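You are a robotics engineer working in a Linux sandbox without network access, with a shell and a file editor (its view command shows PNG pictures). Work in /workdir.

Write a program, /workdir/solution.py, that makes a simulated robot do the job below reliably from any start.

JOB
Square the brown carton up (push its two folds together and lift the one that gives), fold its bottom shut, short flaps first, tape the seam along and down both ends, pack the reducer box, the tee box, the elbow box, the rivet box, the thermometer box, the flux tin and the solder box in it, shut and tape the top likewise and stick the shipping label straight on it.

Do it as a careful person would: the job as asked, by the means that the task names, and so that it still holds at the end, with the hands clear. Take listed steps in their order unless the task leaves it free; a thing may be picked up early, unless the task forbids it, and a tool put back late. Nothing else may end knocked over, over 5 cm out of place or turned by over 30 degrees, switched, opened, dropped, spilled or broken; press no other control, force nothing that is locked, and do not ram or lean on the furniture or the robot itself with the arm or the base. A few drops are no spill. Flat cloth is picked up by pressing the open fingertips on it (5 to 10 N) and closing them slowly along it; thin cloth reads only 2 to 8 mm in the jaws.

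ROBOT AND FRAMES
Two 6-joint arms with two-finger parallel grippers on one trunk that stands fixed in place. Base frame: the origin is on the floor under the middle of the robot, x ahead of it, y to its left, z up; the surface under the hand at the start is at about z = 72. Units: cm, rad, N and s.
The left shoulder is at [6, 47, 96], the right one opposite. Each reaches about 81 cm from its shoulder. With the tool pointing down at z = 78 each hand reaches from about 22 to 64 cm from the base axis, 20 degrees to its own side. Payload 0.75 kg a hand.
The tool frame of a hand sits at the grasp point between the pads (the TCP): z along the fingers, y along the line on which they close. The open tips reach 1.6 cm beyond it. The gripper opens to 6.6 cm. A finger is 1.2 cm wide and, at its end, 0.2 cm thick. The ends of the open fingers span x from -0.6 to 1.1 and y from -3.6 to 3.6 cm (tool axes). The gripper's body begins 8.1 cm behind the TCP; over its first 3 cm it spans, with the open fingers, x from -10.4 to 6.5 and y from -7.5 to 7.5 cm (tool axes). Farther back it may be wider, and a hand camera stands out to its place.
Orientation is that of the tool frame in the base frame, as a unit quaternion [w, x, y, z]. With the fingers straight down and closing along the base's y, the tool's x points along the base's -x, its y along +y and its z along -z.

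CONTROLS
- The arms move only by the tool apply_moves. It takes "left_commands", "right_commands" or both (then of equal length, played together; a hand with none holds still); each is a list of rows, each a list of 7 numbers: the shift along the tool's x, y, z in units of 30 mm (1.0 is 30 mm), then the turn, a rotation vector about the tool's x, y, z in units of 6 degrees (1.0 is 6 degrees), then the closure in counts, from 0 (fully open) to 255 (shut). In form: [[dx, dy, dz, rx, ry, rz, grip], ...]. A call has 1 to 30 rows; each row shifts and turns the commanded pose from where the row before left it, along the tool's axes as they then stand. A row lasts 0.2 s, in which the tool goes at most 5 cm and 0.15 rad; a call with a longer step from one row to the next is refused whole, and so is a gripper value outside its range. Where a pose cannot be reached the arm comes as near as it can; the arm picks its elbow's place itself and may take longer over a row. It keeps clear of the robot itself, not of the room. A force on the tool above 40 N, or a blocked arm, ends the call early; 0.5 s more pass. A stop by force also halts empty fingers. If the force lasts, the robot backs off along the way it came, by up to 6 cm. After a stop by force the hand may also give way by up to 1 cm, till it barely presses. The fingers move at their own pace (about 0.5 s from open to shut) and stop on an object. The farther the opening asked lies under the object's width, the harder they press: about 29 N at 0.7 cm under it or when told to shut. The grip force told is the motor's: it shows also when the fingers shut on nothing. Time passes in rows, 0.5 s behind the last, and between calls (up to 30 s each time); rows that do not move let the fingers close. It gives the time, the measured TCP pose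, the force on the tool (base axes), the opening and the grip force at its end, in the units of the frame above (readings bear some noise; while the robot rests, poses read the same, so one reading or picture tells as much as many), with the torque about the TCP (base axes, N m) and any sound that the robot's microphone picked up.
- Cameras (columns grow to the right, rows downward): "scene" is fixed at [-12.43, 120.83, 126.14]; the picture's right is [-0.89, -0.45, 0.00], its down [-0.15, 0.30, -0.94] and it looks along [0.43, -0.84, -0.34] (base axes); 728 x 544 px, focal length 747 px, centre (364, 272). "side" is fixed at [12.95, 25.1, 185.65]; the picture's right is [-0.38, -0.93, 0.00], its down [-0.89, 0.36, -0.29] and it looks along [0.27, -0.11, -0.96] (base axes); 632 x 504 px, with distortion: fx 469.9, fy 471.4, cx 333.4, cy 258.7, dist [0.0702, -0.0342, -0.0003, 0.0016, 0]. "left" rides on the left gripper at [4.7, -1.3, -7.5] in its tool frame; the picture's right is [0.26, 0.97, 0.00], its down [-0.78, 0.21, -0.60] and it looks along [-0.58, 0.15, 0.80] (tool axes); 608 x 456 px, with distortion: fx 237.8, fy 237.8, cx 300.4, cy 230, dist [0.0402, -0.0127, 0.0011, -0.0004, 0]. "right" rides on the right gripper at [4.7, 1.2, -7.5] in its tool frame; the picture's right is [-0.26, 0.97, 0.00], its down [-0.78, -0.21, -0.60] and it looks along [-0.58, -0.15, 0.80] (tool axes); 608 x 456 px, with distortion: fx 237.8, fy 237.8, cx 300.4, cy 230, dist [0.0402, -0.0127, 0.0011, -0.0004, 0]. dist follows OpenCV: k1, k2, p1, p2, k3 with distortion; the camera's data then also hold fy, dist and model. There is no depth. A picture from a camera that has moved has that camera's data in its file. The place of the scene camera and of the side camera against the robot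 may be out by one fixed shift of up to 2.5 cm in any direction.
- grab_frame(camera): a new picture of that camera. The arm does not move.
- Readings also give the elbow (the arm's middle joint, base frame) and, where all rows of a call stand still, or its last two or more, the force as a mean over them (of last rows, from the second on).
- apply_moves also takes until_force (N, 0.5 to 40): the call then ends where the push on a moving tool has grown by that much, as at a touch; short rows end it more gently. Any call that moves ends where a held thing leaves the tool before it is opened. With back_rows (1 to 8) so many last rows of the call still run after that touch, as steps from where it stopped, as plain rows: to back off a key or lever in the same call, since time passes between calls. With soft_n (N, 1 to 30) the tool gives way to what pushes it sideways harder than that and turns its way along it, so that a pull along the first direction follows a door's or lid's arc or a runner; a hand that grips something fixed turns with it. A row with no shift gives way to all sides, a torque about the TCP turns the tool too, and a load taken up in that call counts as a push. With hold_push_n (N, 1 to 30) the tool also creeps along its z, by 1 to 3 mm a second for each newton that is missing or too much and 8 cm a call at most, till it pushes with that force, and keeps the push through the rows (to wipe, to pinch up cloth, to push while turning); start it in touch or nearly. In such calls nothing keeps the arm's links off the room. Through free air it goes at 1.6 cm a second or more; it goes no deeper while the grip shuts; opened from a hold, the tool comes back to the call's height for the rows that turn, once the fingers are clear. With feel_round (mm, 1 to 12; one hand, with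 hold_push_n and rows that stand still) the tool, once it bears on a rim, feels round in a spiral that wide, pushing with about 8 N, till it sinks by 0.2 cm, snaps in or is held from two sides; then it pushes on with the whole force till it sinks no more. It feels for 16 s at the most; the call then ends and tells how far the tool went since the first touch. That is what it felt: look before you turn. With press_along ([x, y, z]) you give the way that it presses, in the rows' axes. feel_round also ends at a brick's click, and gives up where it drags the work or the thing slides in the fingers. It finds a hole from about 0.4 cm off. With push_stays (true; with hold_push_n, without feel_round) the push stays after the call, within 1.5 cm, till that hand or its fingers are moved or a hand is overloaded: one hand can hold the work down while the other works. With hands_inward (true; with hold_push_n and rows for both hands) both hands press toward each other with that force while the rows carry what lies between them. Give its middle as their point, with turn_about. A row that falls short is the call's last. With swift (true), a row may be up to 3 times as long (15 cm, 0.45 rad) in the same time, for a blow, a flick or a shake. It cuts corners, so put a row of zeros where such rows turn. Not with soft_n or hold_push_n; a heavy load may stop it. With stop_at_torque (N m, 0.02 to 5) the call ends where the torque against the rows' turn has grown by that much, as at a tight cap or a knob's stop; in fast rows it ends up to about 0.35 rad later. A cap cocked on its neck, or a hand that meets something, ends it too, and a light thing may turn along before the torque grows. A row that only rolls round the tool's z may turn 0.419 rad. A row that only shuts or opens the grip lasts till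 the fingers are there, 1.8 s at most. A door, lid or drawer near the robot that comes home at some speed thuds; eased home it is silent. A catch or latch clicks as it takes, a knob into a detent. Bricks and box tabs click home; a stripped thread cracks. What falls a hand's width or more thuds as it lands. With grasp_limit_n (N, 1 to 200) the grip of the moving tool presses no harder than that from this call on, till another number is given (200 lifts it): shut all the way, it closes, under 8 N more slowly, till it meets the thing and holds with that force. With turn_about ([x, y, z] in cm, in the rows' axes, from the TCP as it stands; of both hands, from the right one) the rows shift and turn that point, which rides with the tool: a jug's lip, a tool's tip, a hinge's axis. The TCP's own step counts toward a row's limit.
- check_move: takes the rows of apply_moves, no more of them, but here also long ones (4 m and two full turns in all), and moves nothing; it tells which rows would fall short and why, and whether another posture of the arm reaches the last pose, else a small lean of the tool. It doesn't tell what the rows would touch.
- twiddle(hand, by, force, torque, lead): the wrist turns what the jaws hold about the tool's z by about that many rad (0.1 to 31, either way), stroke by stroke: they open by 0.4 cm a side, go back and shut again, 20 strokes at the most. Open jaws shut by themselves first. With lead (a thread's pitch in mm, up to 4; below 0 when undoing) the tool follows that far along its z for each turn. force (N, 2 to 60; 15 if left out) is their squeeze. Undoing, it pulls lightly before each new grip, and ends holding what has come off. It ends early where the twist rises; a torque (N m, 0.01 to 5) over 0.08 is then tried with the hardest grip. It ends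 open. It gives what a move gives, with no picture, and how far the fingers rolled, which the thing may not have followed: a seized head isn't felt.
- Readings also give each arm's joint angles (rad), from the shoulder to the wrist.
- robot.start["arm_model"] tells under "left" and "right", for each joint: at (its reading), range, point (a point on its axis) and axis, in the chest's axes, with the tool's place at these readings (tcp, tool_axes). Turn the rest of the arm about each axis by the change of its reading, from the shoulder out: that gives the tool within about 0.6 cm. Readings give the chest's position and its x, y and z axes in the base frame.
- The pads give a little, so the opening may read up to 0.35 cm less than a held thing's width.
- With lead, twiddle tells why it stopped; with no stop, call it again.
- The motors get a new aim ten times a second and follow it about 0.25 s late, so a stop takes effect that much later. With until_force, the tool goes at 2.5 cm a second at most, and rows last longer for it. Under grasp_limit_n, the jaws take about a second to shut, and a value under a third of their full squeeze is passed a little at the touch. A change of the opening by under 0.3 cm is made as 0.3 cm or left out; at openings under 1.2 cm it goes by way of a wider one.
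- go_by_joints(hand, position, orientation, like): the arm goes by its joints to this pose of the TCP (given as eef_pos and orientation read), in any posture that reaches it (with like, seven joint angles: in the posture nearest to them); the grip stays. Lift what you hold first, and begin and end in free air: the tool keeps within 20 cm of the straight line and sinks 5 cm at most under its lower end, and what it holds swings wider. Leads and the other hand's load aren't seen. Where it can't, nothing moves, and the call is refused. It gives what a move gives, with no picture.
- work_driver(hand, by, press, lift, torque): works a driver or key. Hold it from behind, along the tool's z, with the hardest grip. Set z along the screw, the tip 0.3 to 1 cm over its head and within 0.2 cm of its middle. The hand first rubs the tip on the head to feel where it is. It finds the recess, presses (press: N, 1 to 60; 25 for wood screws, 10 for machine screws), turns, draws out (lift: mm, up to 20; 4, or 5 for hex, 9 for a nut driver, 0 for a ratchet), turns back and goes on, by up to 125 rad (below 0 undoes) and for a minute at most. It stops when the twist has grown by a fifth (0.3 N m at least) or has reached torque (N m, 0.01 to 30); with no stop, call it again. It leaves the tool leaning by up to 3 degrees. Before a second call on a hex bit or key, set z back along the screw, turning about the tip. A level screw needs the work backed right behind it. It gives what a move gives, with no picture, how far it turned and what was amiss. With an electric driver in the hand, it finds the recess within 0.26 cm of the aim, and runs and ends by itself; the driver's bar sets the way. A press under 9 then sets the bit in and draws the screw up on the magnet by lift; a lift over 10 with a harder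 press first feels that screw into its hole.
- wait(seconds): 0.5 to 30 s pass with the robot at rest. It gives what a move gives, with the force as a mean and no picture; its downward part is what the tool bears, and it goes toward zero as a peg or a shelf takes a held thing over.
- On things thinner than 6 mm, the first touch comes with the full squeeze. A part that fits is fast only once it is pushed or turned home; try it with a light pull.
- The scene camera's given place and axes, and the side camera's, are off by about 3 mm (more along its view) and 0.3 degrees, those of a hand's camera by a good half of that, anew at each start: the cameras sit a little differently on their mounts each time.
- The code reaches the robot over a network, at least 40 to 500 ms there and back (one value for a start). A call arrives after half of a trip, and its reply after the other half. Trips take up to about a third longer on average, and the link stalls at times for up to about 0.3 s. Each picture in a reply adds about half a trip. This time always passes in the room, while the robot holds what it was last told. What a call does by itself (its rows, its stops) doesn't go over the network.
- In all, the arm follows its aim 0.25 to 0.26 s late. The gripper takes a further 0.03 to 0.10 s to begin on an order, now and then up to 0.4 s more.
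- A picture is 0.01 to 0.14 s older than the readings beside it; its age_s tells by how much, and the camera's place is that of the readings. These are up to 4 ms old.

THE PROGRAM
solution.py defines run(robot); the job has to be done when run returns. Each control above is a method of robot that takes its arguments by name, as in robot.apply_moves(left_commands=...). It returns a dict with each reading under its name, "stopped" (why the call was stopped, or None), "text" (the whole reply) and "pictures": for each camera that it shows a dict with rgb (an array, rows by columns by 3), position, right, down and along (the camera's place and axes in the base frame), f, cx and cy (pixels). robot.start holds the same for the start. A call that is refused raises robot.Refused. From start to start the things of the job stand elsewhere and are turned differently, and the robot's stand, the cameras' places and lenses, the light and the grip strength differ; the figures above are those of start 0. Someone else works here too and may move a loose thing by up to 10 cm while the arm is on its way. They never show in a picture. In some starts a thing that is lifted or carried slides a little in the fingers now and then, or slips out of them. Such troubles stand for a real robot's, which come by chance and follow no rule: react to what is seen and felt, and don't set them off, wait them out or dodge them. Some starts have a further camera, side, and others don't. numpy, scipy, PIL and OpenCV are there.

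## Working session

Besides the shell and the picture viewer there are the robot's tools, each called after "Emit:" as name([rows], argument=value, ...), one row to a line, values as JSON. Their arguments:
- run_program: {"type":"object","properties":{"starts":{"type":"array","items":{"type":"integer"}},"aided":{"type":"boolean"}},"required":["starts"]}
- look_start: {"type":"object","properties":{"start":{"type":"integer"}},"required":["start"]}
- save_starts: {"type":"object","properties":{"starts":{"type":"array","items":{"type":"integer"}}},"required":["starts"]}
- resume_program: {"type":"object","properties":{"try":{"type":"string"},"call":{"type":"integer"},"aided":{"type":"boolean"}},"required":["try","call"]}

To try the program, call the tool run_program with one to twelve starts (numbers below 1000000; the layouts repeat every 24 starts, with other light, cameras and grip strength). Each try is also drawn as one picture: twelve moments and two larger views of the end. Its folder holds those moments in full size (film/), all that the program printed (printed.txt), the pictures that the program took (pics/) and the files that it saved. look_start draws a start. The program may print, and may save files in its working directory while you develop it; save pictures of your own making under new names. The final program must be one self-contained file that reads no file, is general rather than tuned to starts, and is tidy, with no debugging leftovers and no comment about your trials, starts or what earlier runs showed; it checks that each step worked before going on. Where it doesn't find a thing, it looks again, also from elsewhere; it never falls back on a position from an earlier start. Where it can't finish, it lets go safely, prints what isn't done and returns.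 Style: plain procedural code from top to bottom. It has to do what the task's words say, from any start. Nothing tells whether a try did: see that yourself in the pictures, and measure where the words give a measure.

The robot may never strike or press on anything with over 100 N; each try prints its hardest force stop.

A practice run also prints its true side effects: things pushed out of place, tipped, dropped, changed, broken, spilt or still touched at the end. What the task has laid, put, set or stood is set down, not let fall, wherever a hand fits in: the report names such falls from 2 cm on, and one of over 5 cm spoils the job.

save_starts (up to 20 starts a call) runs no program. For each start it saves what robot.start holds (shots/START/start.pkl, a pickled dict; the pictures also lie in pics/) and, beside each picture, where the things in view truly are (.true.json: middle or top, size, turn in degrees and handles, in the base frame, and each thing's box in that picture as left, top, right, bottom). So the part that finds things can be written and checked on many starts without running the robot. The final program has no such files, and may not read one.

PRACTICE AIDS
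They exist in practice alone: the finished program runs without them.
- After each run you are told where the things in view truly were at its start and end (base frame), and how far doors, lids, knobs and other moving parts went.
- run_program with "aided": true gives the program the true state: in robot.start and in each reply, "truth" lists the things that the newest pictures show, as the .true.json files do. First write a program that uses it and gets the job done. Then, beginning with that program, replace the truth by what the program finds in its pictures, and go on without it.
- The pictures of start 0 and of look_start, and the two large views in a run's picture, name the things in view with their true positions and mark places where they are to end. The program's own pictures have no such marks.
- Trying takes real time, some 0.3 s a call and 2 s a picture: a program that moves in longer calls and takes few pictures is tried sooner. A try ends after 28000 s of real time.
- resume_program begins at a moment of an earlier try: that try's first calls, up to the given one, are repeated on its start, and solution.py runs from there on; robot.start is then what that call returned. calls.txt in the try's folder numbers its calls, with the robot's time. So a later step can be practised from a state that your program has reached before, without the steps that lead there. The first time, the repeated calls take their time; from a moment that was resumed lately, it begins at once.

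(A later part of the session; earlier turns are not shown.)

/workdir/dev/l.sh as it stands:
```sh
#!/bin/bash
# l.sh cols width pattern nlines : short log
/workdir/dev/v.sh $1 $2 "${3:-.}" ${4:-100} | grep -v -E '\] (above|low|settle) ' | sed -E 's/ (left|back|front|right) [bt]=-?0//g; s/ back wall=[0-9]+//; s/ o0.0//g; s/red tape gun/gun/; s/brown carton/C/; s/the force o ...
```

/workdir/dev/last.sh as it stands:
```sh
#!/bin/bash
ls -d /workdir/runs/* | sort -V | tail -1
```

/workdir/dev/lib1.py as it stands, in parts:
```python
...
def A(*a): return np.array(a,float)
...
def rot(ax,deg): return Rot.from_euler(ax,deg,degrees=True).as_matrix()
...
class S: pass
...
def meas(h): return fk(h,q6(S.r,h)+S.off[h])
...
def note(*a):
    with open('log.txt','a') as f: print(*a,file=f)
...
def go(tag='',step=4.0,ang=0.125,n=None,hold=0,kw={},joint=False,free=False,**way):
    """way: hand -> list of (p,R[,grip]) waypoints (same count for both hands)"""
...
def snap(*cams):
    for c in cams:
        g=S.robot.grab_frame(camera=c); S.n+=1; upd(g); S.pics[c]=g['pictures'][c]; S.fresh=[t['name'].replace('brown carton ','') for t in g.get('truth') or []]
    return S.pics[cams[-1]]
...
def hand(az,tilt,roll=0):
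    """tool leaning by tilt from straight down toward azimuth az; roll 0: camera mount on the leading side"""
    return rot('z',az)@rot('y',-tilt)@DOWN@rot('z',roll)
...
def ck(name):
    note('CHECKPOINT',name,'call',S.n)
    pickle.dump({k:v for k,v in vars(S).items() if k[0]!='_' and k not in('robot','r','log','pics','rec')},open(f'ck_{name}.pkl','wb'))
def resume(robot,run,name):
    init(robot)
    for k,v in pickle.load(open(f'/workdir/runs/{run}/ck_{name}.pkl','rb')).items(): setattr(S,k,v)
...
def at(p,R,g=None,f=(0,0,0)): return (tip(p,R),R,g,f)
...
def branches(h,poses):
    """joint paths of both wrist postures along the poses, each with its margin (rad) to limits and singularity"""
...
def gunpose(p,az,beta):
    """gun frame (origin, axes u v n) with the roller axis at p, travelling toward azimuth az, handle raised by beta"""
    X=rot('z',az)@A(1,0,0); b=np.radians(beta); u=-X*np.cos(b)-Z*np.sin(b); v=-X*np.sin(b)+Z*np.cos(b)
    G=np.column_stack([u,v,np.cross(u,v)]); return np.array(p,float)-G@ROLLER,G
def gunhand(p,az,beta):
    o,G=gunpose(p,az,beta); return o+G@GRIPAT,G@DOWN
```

View /workdir/start0/pics/000_scene.png

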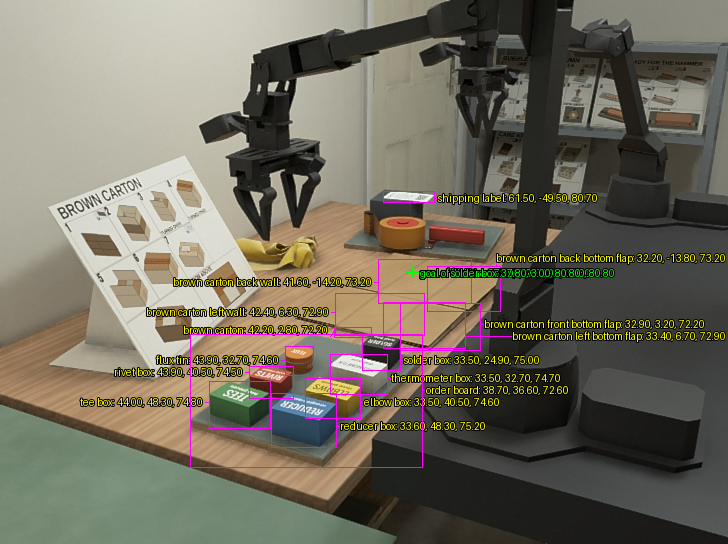

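View /workdir/start0/pics/000_side.png

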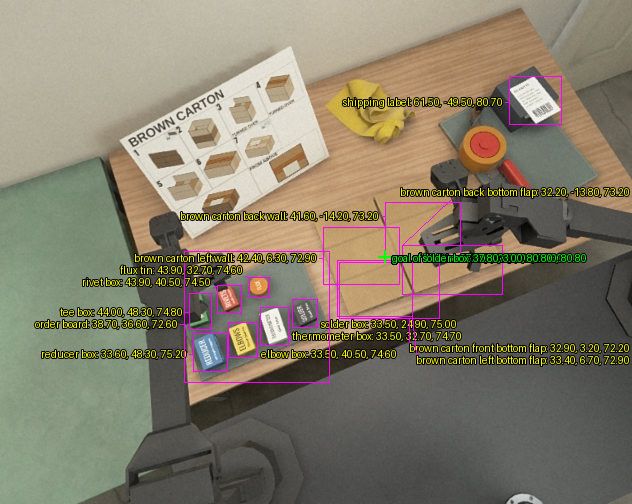

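```bash
cd /workdir; ls runs/020_start8 runs/020_start8/pics runs/020_start8/film; cat runs/020_start8/log.txt | cut -c1-260; cat dev/v.sh dev/mont.py dev/vis0.py
```

```text
runs/020_start8:
calls.txt
ck_drawn.pkl
ck_lifted.pkl
ck_over.pkl
film
film.png
log.txt
pics
printed.txt
solution.py

runs/020_start8/film:
00_0s.png
01_7s.png
02_12s.png
03_18s.png
04_26s.png
05_27s.png
06_34s.png
07_41s.png
08_46s.png
09_52s.png
10_53s.png
11_54s.png

runs/020_start8/pics:
000_left.json
000_left.png
000_right.json
000_right.png
000_scene.json
000_scene.png
000_side.json
000_side.png
002_right.json
002_right.png
006_right.json
006_right.png
008_right.json
008_right.png
012_right.json
012_right.png
015_right.json
015_right.png
019_right.json
019_right.png
020_scene.json
020_scene.png
022_right.json
022_right.png
024_right.json
024_right.png
027_right.json
027_right.png
029_right.json
029_right.png
032_right.json
032_right.png
033_side.json
033_side.png
035_right.json
035_right.png
038_right.json
038_right.png
041_right.json
041_right.png
042_side.json
042_side.png
043_scene.json
043_scene.png
[1 3] above r p[41.9 -34.9 94.8] d[-0.1 0.1 -0.2] a1 F[5. 2. -0.] o6.6 q[0.4 0. 1.9 -0.1 1. 0.2]
[3 7] above r p[39.7 -37.4 85.5] d[-0.1 0.3 0.2] a1 F[0. 0. 3.] o5.5 q[0.3 0.2 2. -0.1 0.9 0.1] l p[43.9 10.4 81.9] d[0.2 0. 0.4] a1 F[-4. 3. 3.] o0.0 q[0.8 0.6 1.6 -0.1 0.6 -0.1]
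[4 8] low r p[39.9 -37.7 81.2] d[0.1 0.1 -0.1] a1 F[1. 1. 2.] o5.5 q[0.3 0.3 2.1 -0.1 0.8 0.1]
[6 9] low r p[39.8 -37.7 80.2] d[0. 0.1 -0.1] a1 F[1. -0. 3.] o5.5 q[0.3 0.3 2.1 -0.1 0.8 0.1]
[8 12] down r p[39.5 -37.4 75.4] d[-0.3 0.3 0.1] a1 F[-1. -0. 2.] o5.5 q[0.3 0.5 2.1 -0.1 0.6 0.1] l p[43.8 10.5 74.7] d[0.1 0.1 0.3] a1 F[-8. 9. 21.] o0.0 q[0.8 0.7 1.6 -0.1 0.5 -0. ]
[9 14] shut r p[39.6 -37.4 75.4] d[-0.2 0.4 0.1] a0 F[1. 0. 5.] o2.2 q[0.3 0.5 2.1 -0.1 0.6 0.1]
   gun {'centre': [45.3, -34.9, 76.1], 'yaw': 9.0, 'tilt': 0, 'foot_top_z': [73.2, 79.0], 'handles': [[36.3, -38.1, 76.1]]} in hand [-6.   1.5 -0.6] [ 3.4 -0.1 -0.7] ['red tape gun', 'tape board']
[11 18] lift r p[39.4 -37.6 86.9] d[-0.4 0.2 -0.4] a1 F[0. 1. -8.] o2.2 q[0.3 0.2 2. -0.1 1. 0.1]
   gun {'centre': [44.7, -35.1, 83.8], 'yaw': 11.0, 'tilt': 34, 'foot_top_z': [72.8, 94.7], 'handles': [[37.4, -38.2, 89.0]]} in hand [-5.7  1.4  3. ] [ 2.1 -0.2 -2.1] ['red tape gun']
CHECKPOINT lifted call 12
0.5611354465472497 [ 0.76  0.21  2.03  0.37 -0.71  2.33] 0.11665010483142213
[13 20] up r p[35.6 -36.2 105.6] d[-0.4 -0.2 -0.4] a1 F[2. -0. -7.] o2.2 q[0.4 -0.1 1.7 -0.1 1.6 0.2]
[14 26] turn r p[48.7 -12.1 104.9] d[-0.5 0.3 -0.5] a2 F[0. 0. -1.] o2.2 q[0.8 0.2 2. 0.3 -0.7 2.4]
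   gun {'centre': [53.3, -14.3, 100.5], 'yaw': -4.0, 'tilt': 120, 'foot_top_z': [84.9, 116.1], 'handles': [[46.2, -12.5, 106.6]]} in hand [-5.9  1.7  2.9] [ 1.9 -0.  -2.3] ['red tape gun']
[17 29] low r p[48.7 -12.1 95.1] d[-0.4 0.3 -0.4] a2 F[1. 1. -2.] o2.2 q[0.8 0.5 2.1 0.2 -0.9 2.5]
   gun {'centre': [53.3, -14.2, 90.5], 'yaw': -4.0, 'tilt': 120, 'foot_top_z': [74.9, 106.1], 'handles': [[46.2, -12.4, 96.6]]} in hand [-5.9  1.5  3. ] [ 1.8 -0.2 -2.3] ['red tape gun']
CHECKPOINT over call 18
[19 31] touch r p[48.7 -12.2 92.6] d[-0.4 0.2 -0.9] a2 F[-3. -3. 0.] o2.2 q[0.8 0.5 2.1 0.2 -1. 2.5]
   gun {'centre': [53.3, -14.4, 88.0], 'yaw': -5.0, 'tilt': 119, 'foot_top_z': [72.4, 103.7], 'handles': [[46.3, -12.5, 94.1]]} in hand [-6.   1.6  2.9] [ 1.8 -0.1 -2.3] ['red tape gun']
[21 34] draw r p[47. -8.8 92.6] d[-0.2 0.1 -0.8] a2 F[-3. -4. -1.] o2.2 q[0.9 0.6 2. 0.3 -1. 2.5]
   gun {'centre': [51.5, -11.0, 88.0], 'yaw': -5.0, 'tilt': 120, 'foot_top_z': [72.4, 103.7], 'handles': [[44.5, -9.2, 94.2]]} in hand [-6.   1.5  2.9] [ 1.8 -0.1 -2.3] ['red tape gun']
[23 37] draw r p[43.9 -3.8 92.6] d[-0.3 -0. -0.8] a2 F[-3. -4. 0.] o2.2 q[1. 0.6 1.9 0.5 -1. 2.3]
   gun {'centre': [48.4, -5.9, 88.1], 'yaw': -5.0, 'tilt': 119, 'foot_top_z': [72.4, 103.7], 'handles': [[41.4, -4.0, 94.2]]} in hand [-5.8  1.5  3. ] [ 1.9 -0.2 -2.3] ['red tape gun']
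[25 40] draw r p[41. 1.4 92.5] d[-0.1 -0.1 -0.9] a2 F[-3. -6. -1.] o2.2 q[1.2 0.7 1.8 0.7 -1. 2.2]
   gun {'centre': [45.4, -0.8, 87.9], 'yaw': -5.0, 'tilt': 119, 'foot_top_z': [72.2, 103.6], 'handles': [[38.4, 1.1, 94.1]]} in hand [-5.9  1.4  2.8] [ 1.9 -0.2 -2.4] ['red tape gun']
CHECKPOINT drawn call 26
[28 44] rise r p[41. 1.4 95.3] d[-0.1 -0.1 -1.1] a2 F[3. 6. -9.] o2.2 q[1.2 0.6 1.8 0.7 -0.9 2.2]
   gun {'centre': [45.4, -0.7, 90.9], 'yaw': -5.0, 'tilt': 120, 'foot_top_z': [75.3, 106.6], 'handles': [[38.3, 1.2, 97.0]]} in hand [-5.8  1.4  2.9] [ 2.  -0.3 -2.4] ['red tape gun']
[30 46] rise r p[41. 1.6 98.6] d[-0.1 0.1 -0.8] a1 F[0. 1. -9.] o2.2 q[1.2 0.5 1.8 0.7 -0.9 2.1]
   gun {'centre': [45.5, -0.5, 94.3], 'yaw': -5.0, 'tilt': 120, 'foot_top_z': [78.7, 109.9], 'handles': [[38.4, 1.4, 100.4]]} in hand [-5.7  1.5  2.9] [ 2.1 -0.2 -2.4] ['red tape gun']
   limit right [ 0.82  0.36  2.05  0.39 -0.88  3.06]
[32 52] rise r p[47.8 -10.5 98.4] d[-0.2 0.1 -1.1] a2 F[5. 6. -10.] o2.2 q[0.8 0.4 2. 0.3 -0.8 3.1]
   gun {'centre': [50.5, -9.6, 92.3], 'yaw': 43.0, 'tilt': 122, 'foot_top_z': [77.0, 107.6], 'handles': [[45.9, -11.7, 100.4]]} in hand [-5.9  1.4  2.9] [ 1.9 -0.2 -2.3] ['red tape gun']
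#!/bin/bash
# v.sh cols width [pattern] : log + montage of last run
D=$(/workdir/dev/last.sh); sed -E 's/ q\[[^]]*\]//g; s/ \[24.0, 10.1, 0.4\]//; s/ \[30.7, 12.5, 5.8\]//; s/\. / /g; s/\.\]/]/g' $D/log.txt | cut -c1-220 | tail -n ${4:-60}
python3 /workdir/dev/mont.py $1 $2 $(ls $D/pics/*png | grep -v '/000_' | grep -E "${3:-.}")
import sys,glob
from PIL import Image, ImageDraw
# usage: mont.py cols width files...
cols=int(sys.argv[1]); w=int(sys.argv[2]); fs=sys.argv[3:]
h=int(w*0.75)
W=Image.new('RGB',(cols*w,((len(fs)+cols-1)//cols)*h))
for i,f in enumerate(fs):
    im=Image.open(f).convert('RGB')
    if f.endswith('_left.png') or f.endswith('_right.png'): im=im.rotate(180)
    im=im.resize((w,h),Image.LANCZOS)
    ImageDraw.Draw(im).text((4,4),f.split('/')[-1],fill=(255,0,255))
    W.paste(im,((i%cols)*w,(i//cols)*h))
W.save('/tmp/m.png')
def camRt(c): return np.column_stack([c['right'],c['down'],c['along']]).astype(float),np.array(c['position'],float)
def project(c,P,Rt=None):
    R,t=Rt or camRt(c)
    X=(np.asarray(P,float)-t)@R; z=np.maximum(X[...,2],1e-3); x=X[...,0]/z; y=X[...,1]/z
    k=c.get('dist',[0]*5); r2=np.minimum(x*x+y*y,3.5); g=1+k[0]*r2+k[1]*r2**2+k[4]*r2**3
    xd=x*g+2*k[2]*x*y+k[3]*(r2+2*x*x); yd=y*g+k[2]*(r2+2*y*y)+2*k[3]*x*y
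    return np.stack([c['f']*xd+c['cx'],c.get('fy',c['f'])*yd+c['cy']],-1)
def rays(c,uv,Rt=None):
    R,t=Rt or camRt(c)
    K=np.array([[c['f'],0,c['cx']],[0,c.get('fy',c['f']),c['cy']],[0,0,1.]])
    n=cv2.undistortPoints(np.asarray(uv,float).reshape(-1,1,2),K,np.array(c.get('dist',[0]*5),float)).reshape(-1,2)
    return np.column_stack([n,np.ones(len(n))])@R.T
def onplane(c,uv,z,Rt=None):
    R,t=Rt or camRt(c); d=rays(c,uv,Rt); return t+d*((z-t[2])/d[:,2:3])
def ortho(c,z,x0,x1,y0,y1,res,Rt=None,img=None):
    X,Y=np.meshgrid(np.arange(x1,x0,-res),np.arange(y1,y0,-res),indexing='ij')
    uv=project(c,np.stack([X,Y,np.full_like(X,z)],-1),Rt).astype(np.float32)
    return cv2.remap(c['rgb'] if img is None else img,uv[...,0],uv[...,1],cv2.INTER_LINEAR)
def drawpoly(im,c,P,col=(255,0,255),Rt=None,close=True,s=1):
    P=np.array(P,float); Q=np.vstack([P,P[:1]]) if close else P
    pts=np.vstack([np.linspace(a,b,25) for a,b in zip(Q[:-1],Q[1:])])
    R,t=Rt or camRt(c); ok=((pts-t)@R)[:,2]>1
    uv=(project(c,pts,Rt)+0.5)*s-0.5
    for i in range(len(uv)-1):
        if ok[i] and ok[i+1] and np.abs(uv[i:i+2]).max()<3000: cv2.line(im,tuple(np.int32(uv[i]*16)),tuple(np.int32(uv[i+1]*16)),col,1,cv2.LINE_AA,4)
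def rect(c,size,yaw,z):
    return np.array([A(c[0],c[1],z)+rot('z',yaw)@A(a*size[0]/2,b*size[1]/2,0) for a,b in((1,1),(-1,1),(-1,-1),(1,-1))])
def mont(ims,cols,w=None,path='/tmp/m.png'):
    w=w or ims[0].shape[1]; h=int(w*ims[0].shape[0]/ims[0].shape[1])
    W=np.zeros((h*((len(ims)+cols-1)//cols),w*cols,3),np.uint8)
    for i,im in enumerate(ims):
        if im.ndim==2: im=np.dstack([im]*3)
        W[(i//cols)*h:(i//cols+1)*h,(i%cols)*w:(i%cols+1)*w]=cv2.resize(im,(w,h),interpolation=cv2.INTER_AREA if w<im.shape[1] else cv2.INTER_CUBIC)
    cv2.imwrite(path,W[...,::-1])
```

```bash
cd /workdir; python3 dev/mont.py 2 728 runs/020_start8/pics/008_right.png runs/020_start8/pics/020_scene.png runs/020_start8/pics/032_right.png runs/020_start8/pics/043_scene.png
```

```text
(no output)
```

View /tmp/m.png

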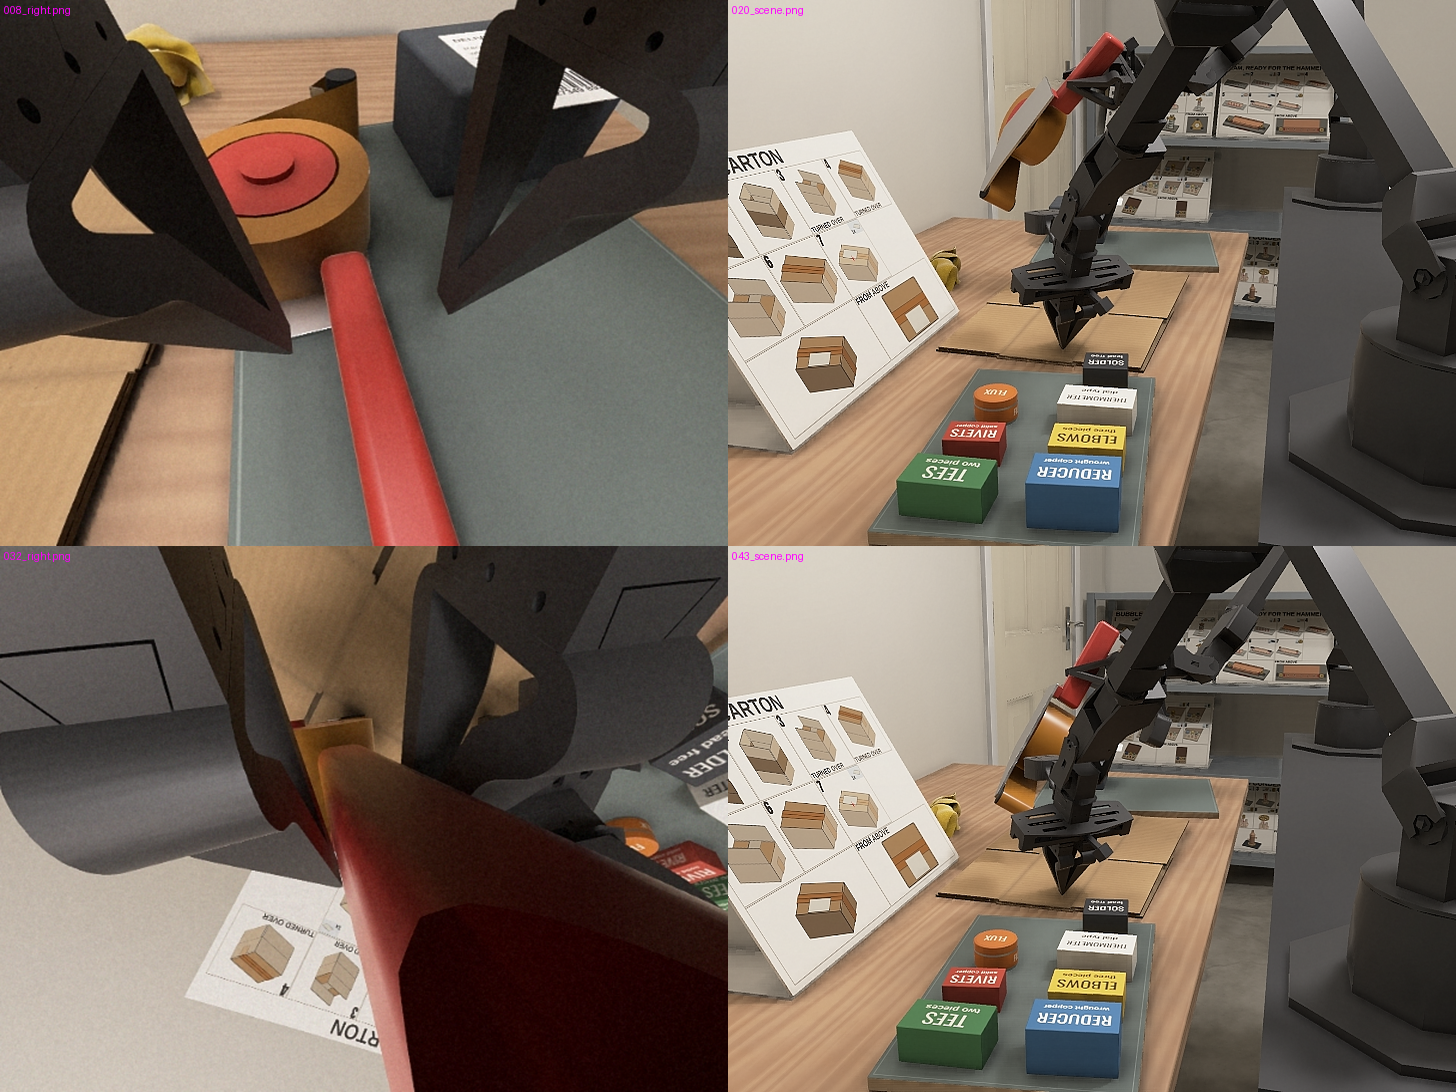

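```bash
cd /workdir
python3 - <<'EOF'
s=open('/workdir/dev/lib1.py').read()
i=s.index('def gunhand')
s=s[:i]+'''def inhand(tau=34):
    t=np.radians(tau); u=A(-np.cos(t),0,np.sin(t)); v=A(0,1,0); return np.column_stack([u,v,np.cross(u,v)])
GUNC=A(-5.85,1.5,2.93)
def gunhand(p,az,beta):
    o,G=gunpose(p,az,beta); R=G@inhand().T; return o-R@GUNC,R
def gstate():
    t=S.T['red tape gun']; p,R=meas('right'); note('   gun',{k:v for k,v in t.items() if k in('centre','yaw','tilt')},'in hand',(R.T@(A(*t['centre'])-p)).round(1),(R.T@(A(*t['handles'][0])-p)).round(1),[k for k in S.fresh if 'tape' in k])
'''
open('/workdir/dev/lib1.py','w').write(s)
EOF
cat > dev/e8.py <<'EOF'
def run(robot):
    resume(robot,'020_start8','lifted')
    az=130; X=rot('z',az)@A(1,0,0); P0=A(52,-17,73.3+1.15)
    path=[gunhand(P0+12*Z,az,60),gunhand(P0,az,60),gunhand(P0+14*X,az,60)]
    b=branches('right',path); note(b[0][0],b[0][1][0],b[1][0])
    go('up',right=(A(36,-36,106),))
    go('turn',joint={'right':b[0][1][0]},right=path[0])
    go('low',free=True,right=gunhand(P0+2*Z,az,60)); snap('left','right'); gstate()
    ck('over')
    go('touch',step=0.5,right=gunhand(P0,az,60)+(None,-6*Z)); snap('left'); gstate()
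    for d in (4,9,14):
        go('draw',step=0.7,right=gunhand(P0+d*X,az,60)+(None,-6*Z)); snap('left'); gstate()
    ck('drawn')
    for h,b in ((3,60),(6,60),(6,100)):
        go('rise',step=0.7,right=gunhand(P0+14*X+h*Z,az,b)); snap('left'); gstate()
    snap('side','scene')
EOF
cat dev/lib1.py dev/e8.py > solution.py; grep -n . runs/020_start8/calls.txt | sed -n 10,15p | cut -c1-150
```

```text
10:10 14.2 s grab_frame
11:11 17.9 s apply_moves
12:12 18.3 s grab_frame
13:13 20.4 s apply_moves
14:14 26.0 s apply_moves
15:15 26.4 s grab_frame
```

Emit:
resume_program(try="020_start8", call=12, aided=true)

```text
start 8: the program ran to its end; ended at 52 s after 21 calls; force stops 0; side effects: order gun is still touched; carton left is still touched; picture: runs/021_start8/film.png
truly, at the start (base frame, cm): brown carton middle [45.4, 2.7, 72.2], turned -90.0 degrees; reducer box middle [32.1, 45.3, 75.2], turned 9.0 degrees; brown carton inside top [41.0, 2.7, 80.8], turned -90.0 degrees; tee box middle [42.4, 46.7, 74.8], turned 4.0 degrees; elbow box middle [33.1, 37.6, 74.6], turned 8.0 degrees; rivet box middle [43.5, 39.0, 74.5], turned 11.0 degrees; thermometer box middle [34.2, 29.9, 74.7], turned 5.0 degrees; flux tin middle [44.5, 31.2, 74.6], turned 7.0 degrees; solder box middle [35.2, 22.1, 75.0], turned 10.0 degrees; shipping label middle [54.9, -49.4, 80.7], turned -80.0 degrees; brown carton front bottom flap middle [36.1, 2.7, 72.2], turned to 0.0 degrees (shut 90.0, open 0.0); brown carton left bottom flap middle [36.4, 6.2, 72.9], turned to 0.0 degrees (shut 90.0, open 0.0); brown carton back bottom flap middle [36.1, -14.3, 73.2], turned to 0.0 degrees (shut 90.0, open 0.0); brown carton left wall middle [45.4, 6.2, 72.9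], turned to 2.0 degrees (shut 90.0, open 0.0); order board middle [38.8, 34.4, 72.6], turned 7.0 degrees; brown carton back wall middle [45.5, -14.3, 73.2], turned to 178.0 degrees (shut 90.0, open 0.0)
truly, at the end (base frame, cm): brown carton middle [46.2, 1.8, 72.2], turned -90.0 degrees; reducer box middle [32.1, 45.3, 75.2], turned 9.0 degrees; brown carton inside top [41.8, 1.9, 80.8], turned -90.0 degrees; tee box middle [42.4, 46.7, 74.8], turned 4.0 degrees; elbow box middle [33.1, 37.6, 74.6], turned 8.0 degrees; rivet box middle [43.5, 39.0, 74.5], turned 11.0 degrees; thermometer box middle [34.2, 29.9, 74.7], turned 5.0 degrees; flux tin middle [44.5, 31.2, 74.6], turned 7.0 degrees; solder box middle [35.2, 22.1, 75.0], turned 10.0 degrees; shipping label middle [54.9, -49.4, 80.7], turned -80.0 degrees; brown carton left wall middle [46.3, 5.4, 72.8], turned to 2.0 degrees (shut 90.0, open 0.0); brown carton left bottom flap middle [37.3, 5.4, 72.8], turned to 0.0 degrees (shut 90.0, open 0.0); red tape gun middle [52.2, -14.3, 92.5], turned 12.0 degrees; brown carton front bottom flap middle [36.8, 1.9, 72.2], turned to 0.1 degrees (shut 90.0, open 0.0); brown carton left top flap middle [55.2, 5.3, 72.8], turned to 0.0 degrees (shut 90.0, open 0.0); brown carton front top flap middle [55.6, 1.8, 72.2], turned to 0.0 degrees (shut 90.0, open 0.0)
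truly, parts that move: brown carton front bottom flap turns from 90 (shut) to 0 (open) degrees: 0 at the start, 0 to 0.1 on the way, 0.1 at the end; brown carton left bottom flap turns from 90 (shut) to 0 (open) degrees: 0 at the start, 0 to 0 on the way, 0 at the end; brown carton back bottom flap turns from 90 (shut) to 0 (open) degrees: 0 at the start, 0 to 0 on the way, 0 at the end; brown carton left wall turns from 90 (shut) to 0 (open) degrees: 2 at the start, 2 to 2 on the way, 2 at the end; brown carton back wall turns from 90 (shut) to 0 (open) degrees: 178 at the start, 178 to 178 on the way, 178 at the end; brown carton left top flap turns from 90 (shut) to 0 (open) degrees: 0 at the start, 0 to 0 on the way, 0 at the end; brown carton front top flap turns from 90 (shut) to 0 (open) degrees: 0 at the start, 0 to 0 on the way, 0 at the end
```

```bash
cd /workdir; dev/l.sh 3 500 'left|side|scene'
```

```text
0.6311394237453869 [ 0.86  0.16  1.71  2.09 -0.49  0.63] 0.5583296467511203
[13 20] up r p[35.6 -36.2 105.6] d[-0.4 -0.2 -0.4] a1 F[1 0 -7] o2.2
[14 26] turn r p[47.6 -10.6 106.1] d[-0.4 0.3 -0 ] a1 F[-4 -6 -5] o2.2
   gun {'centre': [51.6, -12.7, 90.9], 'yaw': -6.0, 'tilt': 111} in hand [-4.4  1.5  5.1] [ 0.7 -0.1 -2.8] ['gun']
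CHECKPOINT over call 17
[18 30] touch r p[47.7 -10.7 93.8] d[-0.3 0.2 -0.4] a0 F[0 1 2] o2.2
   gun {'centre': [51.9, -13.2, 88.8], 'yaw': -8.0, 'tilt': 110} in hand [-4.6  1.5  5.1] [ 0.6 -0  -2.8] ['gun']
[20 33] draw r p[45.5 -8 93.8] d[0 -0.2 -0.4] a1 F[-3 -5 -0] o2.2
   gun {'centre': [49.6, -10.4, 88.9], 'yaw': -9.0, 'tilt': 110} in hand [-4.4  1.5  5 ] [ 0.7 -0.1 -2.9] ['gun']
[22 36] draw r p[42.2 -4.2 93.9] d[-0 -0.2 -0.3] a1 F[-2 -4 -0] o2.2
   gun {'centre': [46.3, -6.6, 88.9], 'yaw': -9.0, 'tilt': 110} in hand [-4.5  1.4  5 ] [ 0.6 -0.2 -2.8] ['gun']
[24 39] draw r p[38.9 -0.4 93.8] d[-0.1 -0.2 -0.3] a1 F[-2 -6 0] o2.2
   gun {'centre': [43.0, -2.7, 88.9], 'yaw': -9.0, 'tilt': 110} in hand [-4.4  1.4  5 ] [ 0.6 -0.2 -2.9] ['gun']
CHECKPOINT drawn call 25
[26 42] rise r p[39 -0.3 96.5] d[-0 -0.1 -0.7] a1 F[2 3 -9] o2.2
   gun {'centre': [43.0, -2.7, 91.6], 'yaw': -9.0, 'tilt': 110} in hand [-4.4  1.5  4.9] [ 0.7 -0.1 -3 ] ['gun']
[28 45] rise r p[38.9 -0.2 99.5] d[-0.1 0 -0.6] a1 F[1 2 -8] o2.2
   gun {'centre': [42.9, -2.6, 94.7], 'yaw': -9.0, 'tilt': 111} in hand [-4.4  1.5  4.9] [ 0.7 -0.2 -3 ] ['gun']
   limit right [ 0.74  0.2   1.82  3.21 -0.15  0.02]
   limit right [ 0.71  0.2   1.82  3.48 -0.15 -0.24]
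   limit right [ 0.68  0.2   1.82  3.72 -0.17 -0.46]
   limit right [ 0.66  0.2   1.82  3.9  -0.19 -0.63]
[30 50] rise r p[48.8 -12.9 98.5] d[0 0 0] a0 F[3 6 -6] o2.2 SHORT an: row 21 (row 21: joint 4 at its end (1 is at the shoulder); short by 1.4 cm and 0.105 rad)
   gun {'centre': [52.3, -14.3, 92.6], 'yaw': 11.0, 'tilt': 108} in hand [-4.5  1.7  5 ] [ 0.6 -0  -2.9] ['gun']
```

View /tmp/m.png

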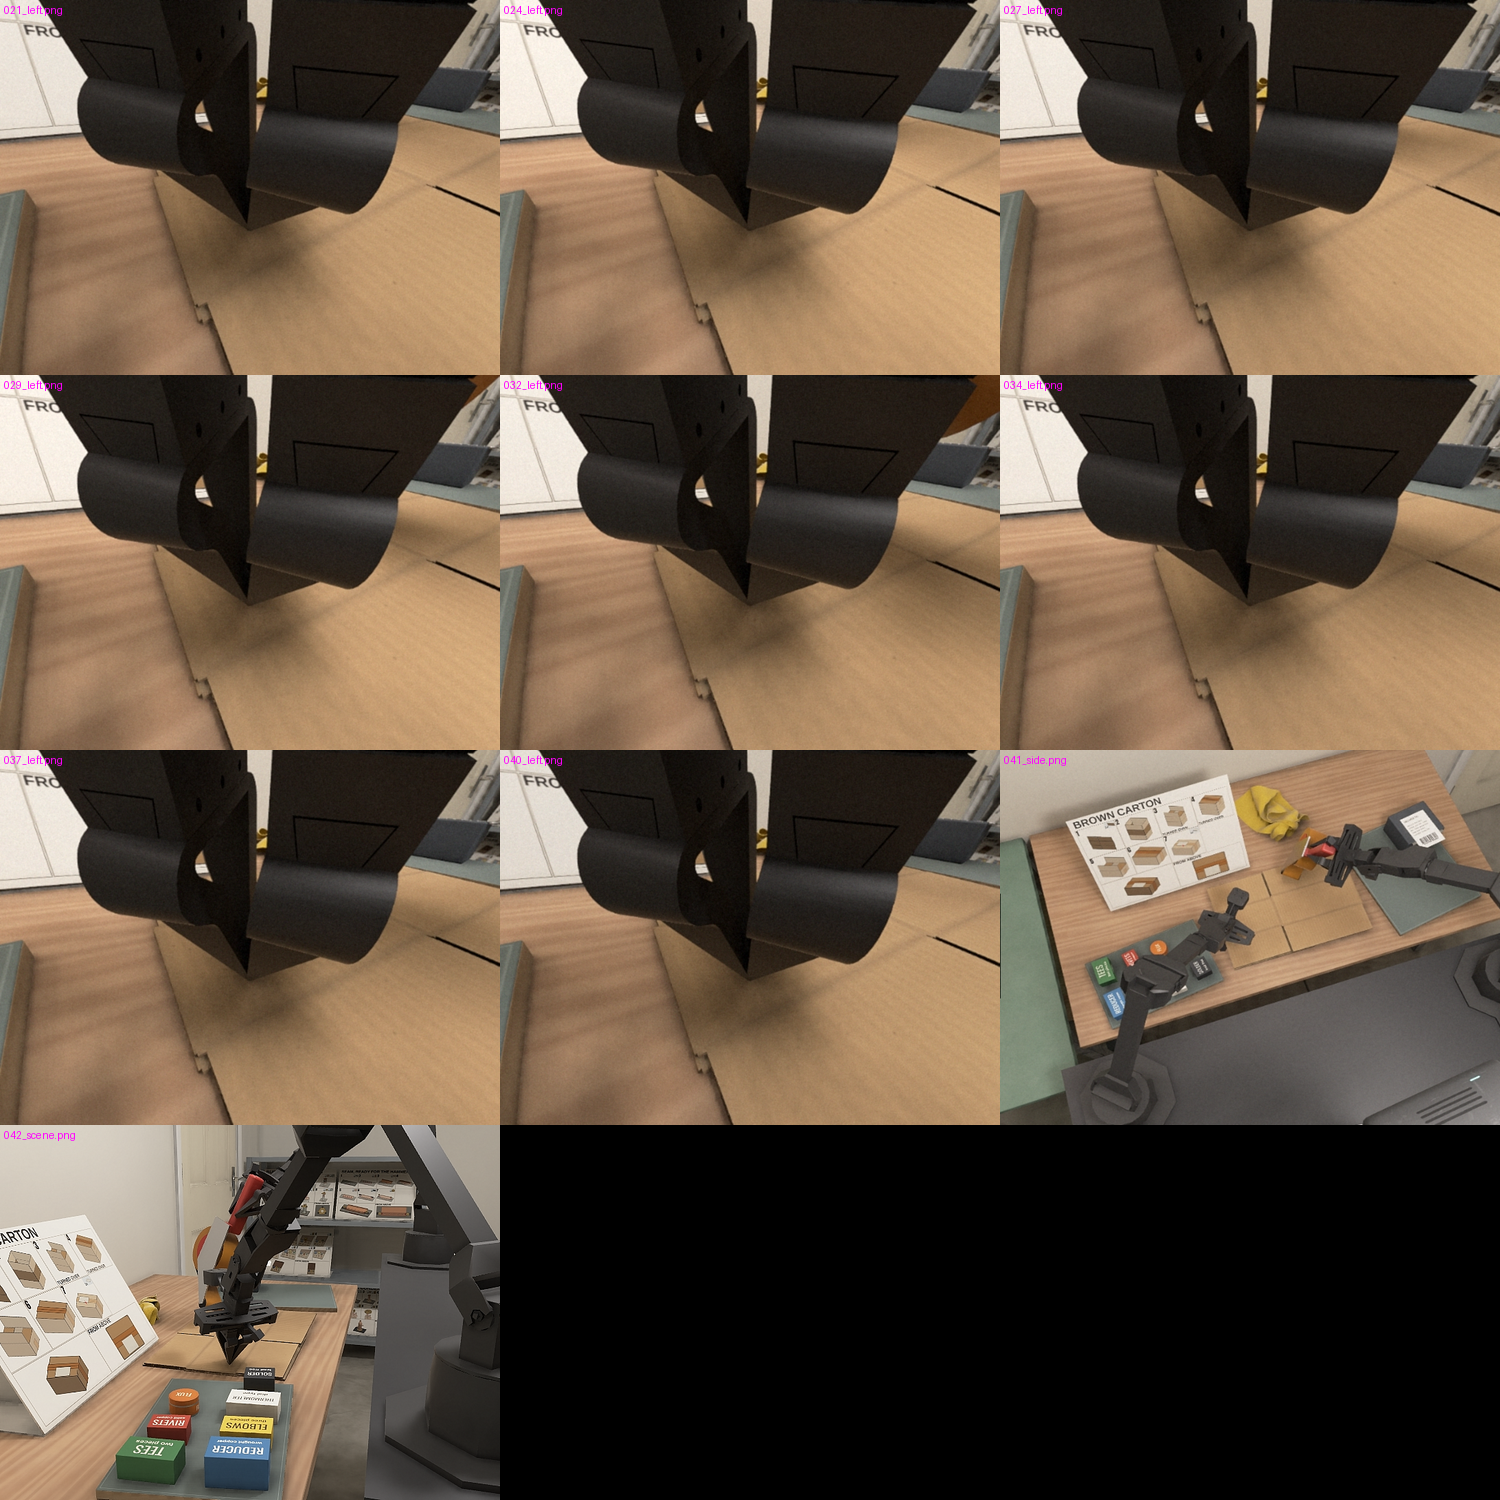

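```bash
cd /workdir; sed -i 's/def inhand(tau=34)/def inhand(tau=56.5)/; s/GUNC=A(-5.85,1.5,2.93)/GUNC=A(-4.45,1.5,5.05)/' dev/lib1.py
cat > dev/e8.py <<'EOF'
def run(robot):
    resume(robot,'021_start8','over')
    az=140; X=rot('z',az)@A(1,0,0); P0=A(55,-15,73.3+1.15)
    path=[gunhand(P0+12*Z,az,60),gunhand(P0,az,60),gunhand(P0+14*X,az,60)]
    b=branches('right',path); note(b[0][0],b[0][1][0],b[1][0],b[1][1][0])
    p,R=S.cmd['right']
    go('up',right=(p+8*Z,),left=(A(44,10,80),))
    RL=hand(-80,30)
    go('turn',joint={'right':b[0][1][0]},right=path[0],left=at(A(45,8,78),RL,0))
    go('low',free=True,right=gunhand(P0+2*Z,az,60),left=at(A(45,8,73.2),RL,0,-8*Z)); snap('left'); gstate()
    ck('over')
    go('touch',step=0.5,right=gunhand(P0,az,60)+(None,-8*Z)); snap('left'); gstate()
    for d in (4,9,14):
        go('draw',step=0.7,right=gunhand(P0+d*X,az,60)+(None,-8*Z)); snap('left'); gstate()
    ck('drawn')
    for h,b in ((3,60),(6,60),(6,90)):
        go('rise',step=0.7,right=gunhand(P0+14*X+h*Z,az,b)); snap('left'); gstate()
    snap('side')
EOF
cat dev/lib1.py dev/e8.py > solution.py
```

```text
(no output)
```

Emit:
resume_program(try="021_start8", call=17, aided=true)

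```text
start 8: the program ran to its end; ended at 57 s after 19 calls; force stops 0; side effects: order gun is still touched; carton left is still touched; carton left bottom is still touched; picture: runs/022_start8/film.png
truly, at the start (base frame, cm): brown carton middle [45.4, 2.7, 72.2], turned -90.0 degrees; reducer box middle [32.1, 45.3, 75.2], turned 9.0 degrees; brown carton inside top [41.0, 2.7, 80.8], turned -90.0 degrees; tee box middle [42.4, 46.7, 74.8], turned 4.0 degrees; elbow box middle [33.1, 37.6, 74.6], turned 8.0 degrees; rivet box middle [43.5, 39.0, 74.5], turned 11.0 degrees; thermometer box middle [34.2, 29.9, 74.7], turned 5.0 degrees; flux tin middle [44.5, 31.2, 74.6], turned 7.0 degrees; solder box middle [35.2, 22.1, 75.0], turned 10.0 degrees; shipping label middle [54.9, -49.4, 80.7], turned -80.0 degrees; brown carton front bottom flap middle [36.1, 2.7, 72.2], turned to 0.0 degrees (shut 90.0, open 0.0); brown carton left bottom flap middle [36.4, 6.2, 72.9], turned to 0.0 degrees (shut 90.0, open 0.0); brown carton back bottom flap middle [36.1, -14.3, 73.2], turned to 0.0 degrees (shut 90.0, open 0.0); brown carton left wall middle [45.4, 6.2, 72.9], turned to 2.0 degrees (shut 90.0, open 0.0); order board middle [38.8, 34.4, 72.6], turned 7.0 degrees; brown carton back wall middle [45.5, -14.3, 73.2], turned to 178.0 degrees (shut 90.0, open 0.0)
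truly, at the end (base frame, cm): brown carton middle [46.4, 1.7, 72.2], turned -90.0 degrees; reducer box middle [32.1, 45.3, 75.2], turned 9.0 degrees; brown carton inside top [42.0, 1.7, 80.8], turned -90.0 degrees; tee box middle [42.4, 46.7, 74.8], turned 4.0 degrees; elbow box middle [33.1, 37.6, 74.6], turned 8.0 degrees; rivet box middle [43.5, 39.0, 74.5], turned 11.0 degrees; thermometer box middle [34.2, 29.9, 74.7], turned 5.0 degrees; flux tin middle [44.5, 31.2, 74.6], turned 7.0 degrees; solder box middle [35.2, 22.1, 75.0], turned 10.0 degrees; shipping label middle [54.9, -49.4, 80.7], turned -80.0 degrees; brown carton left wall middle [46.4, 5.2, 72.8], turned to 2.0 degrees (shut 90.0, open 0.0); brown carton left bottom flap middle [37.4, 5.2, 72.8], turned to 0.1 degrees (shut 90.0, open 0.0); red tape gun middle [50.2, -12.1, 94.7], turned -48.0 degrees; brown carton front bottom flap middle [37.1, 1.7, 72.2], turned to 0.1 degrees (shut 90.0, open 0.0); brown carton left top flap middle [55.4, 5.2, 72.9], turned to 0.0 degrees (shut 90.0, open 0.0); brown carton front top flap middle [55.8, 1.7, 72.2], turned to 0.0 degrees (shut 90.0, open 0.0)
truly, parts that move: brown carton front bottom flap turns from 90 (shut) to 0 (open) degrees: 0 at the start, 0 to 0.1 on the way, 0.1 at the end; brown carton left bottom flap turns from 90 (shut) to 0 (open) degrees: 0 at the start, 0 to 0.1 on the way, 0.1 at the end; brown carton back bottom flap turns from 90 (shut) to 0 (open) degrees: 0 at the start, 0 to 0 on the way, 0 at the end; brown carton left wall turns from 90 (shut) to 0 (open) degrees: 2 at the start, 2 to 2 on the way, 2 at the end; brown carton back wall turns from 90 (shut) to 0 (open) degrees: 178 at the start, 178 to 178 on the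 way, 178 at the end; brown carton left top flap turns from 90 (shut) to 0 (open) degrees: 0 at the start, 0 to 0 on the way, 0 at the end; brown carton front top flap turns from 90 (shut) to 0 (open) degrees: 0 at the start, 0 to 0 on the way, 0 at the end
```

```bash
cd /workdir; dev/l.sh 3 500 'left|side|scene'; ls $(dev/last.sh)/pics | tr '\n' ' '; head -30 runs/021_start8/calls.txt | tr '\n' ';'
```

```text
0.5066028223711592 [ 0.84  0.35  1.26  2.62 -0.93 -0  ] -0.6458757322062838 [ 0.84  0.35  1.26 -0.52  0.93  3.14]
[18 30] up r p[47.8 -10.7 103.5] d[-0.2 0.3 -0.6] a1 F[1 2 -7] o2.2 l p[44.1 10.3 79.4] d[0.1 0.3 -0.6] a1 F[1 -0 -3]
[19 33] turn r p[49.8 -9.7 106.3] d[-0.2 -0.1 -0 ] a1 F[-6 -6 -7] o2.2 l p[45.1 9 79.3] d[0.2 0.2 -0.1] a1 F[-6 3 2] o6.6
   gun {'centre': [52.7, -13.6, 91.2], 'yaw': -39.0, 'tilt': 91} in hand [-4.7  1.6  5.1] [ 0.3  0  -2.7] ['gun']
CHECKPOINT over call 21
[22 37] touch r p[49.9 -9.4 94.2] d[-0.1 0.2 -0.1] a1 F[-0 1 7] o2.2
   gun {'centre': [52.9, -13.4, 89.2], 'yaw': -40.0, 'tilt': 90} in hand [-4.7  1.6  5 ] [ 0.5 -0.1 -2.8] ['gun']
[24 39] draw r p[47.1 -7.1 94 ] d[0.2 -0.1 -0.3] a1 F[-4 -5 2] o2.2
   gun {'centre': [50.2, -11.3, 89.2], 'yaw': -41.0, 'tilt': 89} in hand [-4.7  1.8  4.9] [ 0.5 -0.1 -2.8] ['gun']
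[26 42] draw r p[43.2 -4 94.1] d[0.1 -0.2 -0.3] a1 F[-3 -5 2] o2.2
   gun {'centre': [46.2, -8.0, 89.2], 'yaw': -41.0, 'tilt': 89} in hand [-4.6  1.7  4.9] [ 0.5 -0.3 -2.8] ['gun']
[28 46] draw r p[39.5 -0.9 94 ] d[0.3 -0.3 -0.3] a2 F[-2 -7 4] o2.2
   gun {'centre': [42.5, -4.9, 89.2], 'yaw': -41.0, 'tilt': 89} in hand [-4.6  1.7  4.9] [ 0.6 -0.3 -2.9] ['gun']
CHECKPOINT drawn call 29
[30 48] rise r p[39.2 -0.6 96.5] d[-0.1 -0 -0.8] a1 F[1 2 -8] o2.2
   gun {'centre': [42.0, -4.6, 91.5], 'yaw': -41.0, 'tilt': 90} in hand [-4.6  1.6  4.9] [ 0.5 -0  -2.9] ['gun']
[32 51] rise r p[39.3 -0.6 99.5] d[0 0 -0.8] a1 F[1 2 -8] o2.2
   gun {'centre': [42.1, -4.6, 94.5], 'yaw': -41.0, 'tilt': 90} in hand [-4.7  1.6  4.9] [ 0.5 -0.1 -2.9] ['gun']
   limit right [ 0.78  0.37  1.34  3.13 -0.85 -0.11]
   limit right [ 0.76  0.37  1.33  3.19 -0.86 -0.15]
   limit right [ 0.73  0.38  1.32  3.24 -0.87 -0.18]
[34 55] rise r p[49.1 -9.4 101.2] d[1.4 -1.8 -0.2] a8 F[-8 -5 -7] o2.2
   gun {'centre': [50.2, -12.1, 94.7], 'yaw': -48.0, 'tilt': 89} in hand [-4.8  1.7  5 ] [ 0.3 -0  -2.8] ['gun']
024_right.json 024_right.png 029_left.json 029_left.png 031_left.json 031_left.png 034_left.json 034_left.png 036_left.json 036_left.png 039_left.json 039_left.png 041_left.json 041_left.png 044_left.json 044_left.png 046_left.json 046_left.png 048_side.json 048_side.png 1 2.8 s apply_moves;2 3.2 s grab_frame;3 6.6 s apply_moves;4 7.7 s apply_moves;5 8.1 s grab_frame;6 9.4 s apply_moves;7 9.8 s grab_frame;8 11.9 s apply_moves;9 13.8 s apply_moves;10 14.2 s grab_frame;11 17.9 s apply_moves;12 18.3 s grab_frame;13 20.4 s apply_moves;14 26.1 s apply_moves;15 27.6 s apply_moves;16 28.0 s grab_frame;17 28.6 s grab_frame;18 30.5 s apply_moves;19 30.9 s grab_frame;20 33.2 s apply_moves;21 33.6 s grab_frame;22 36.3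 s apply_moves;23 36.7 s grab_frame;24 39.4 s apply_moves;25 39.8 s grab_frame;26 42.1 s apply_moves;27 42.5 s grab_frame;28 44.6 s apply_moves;29 45.0 s grab_frame;30 50.3 s apply_moves;
```

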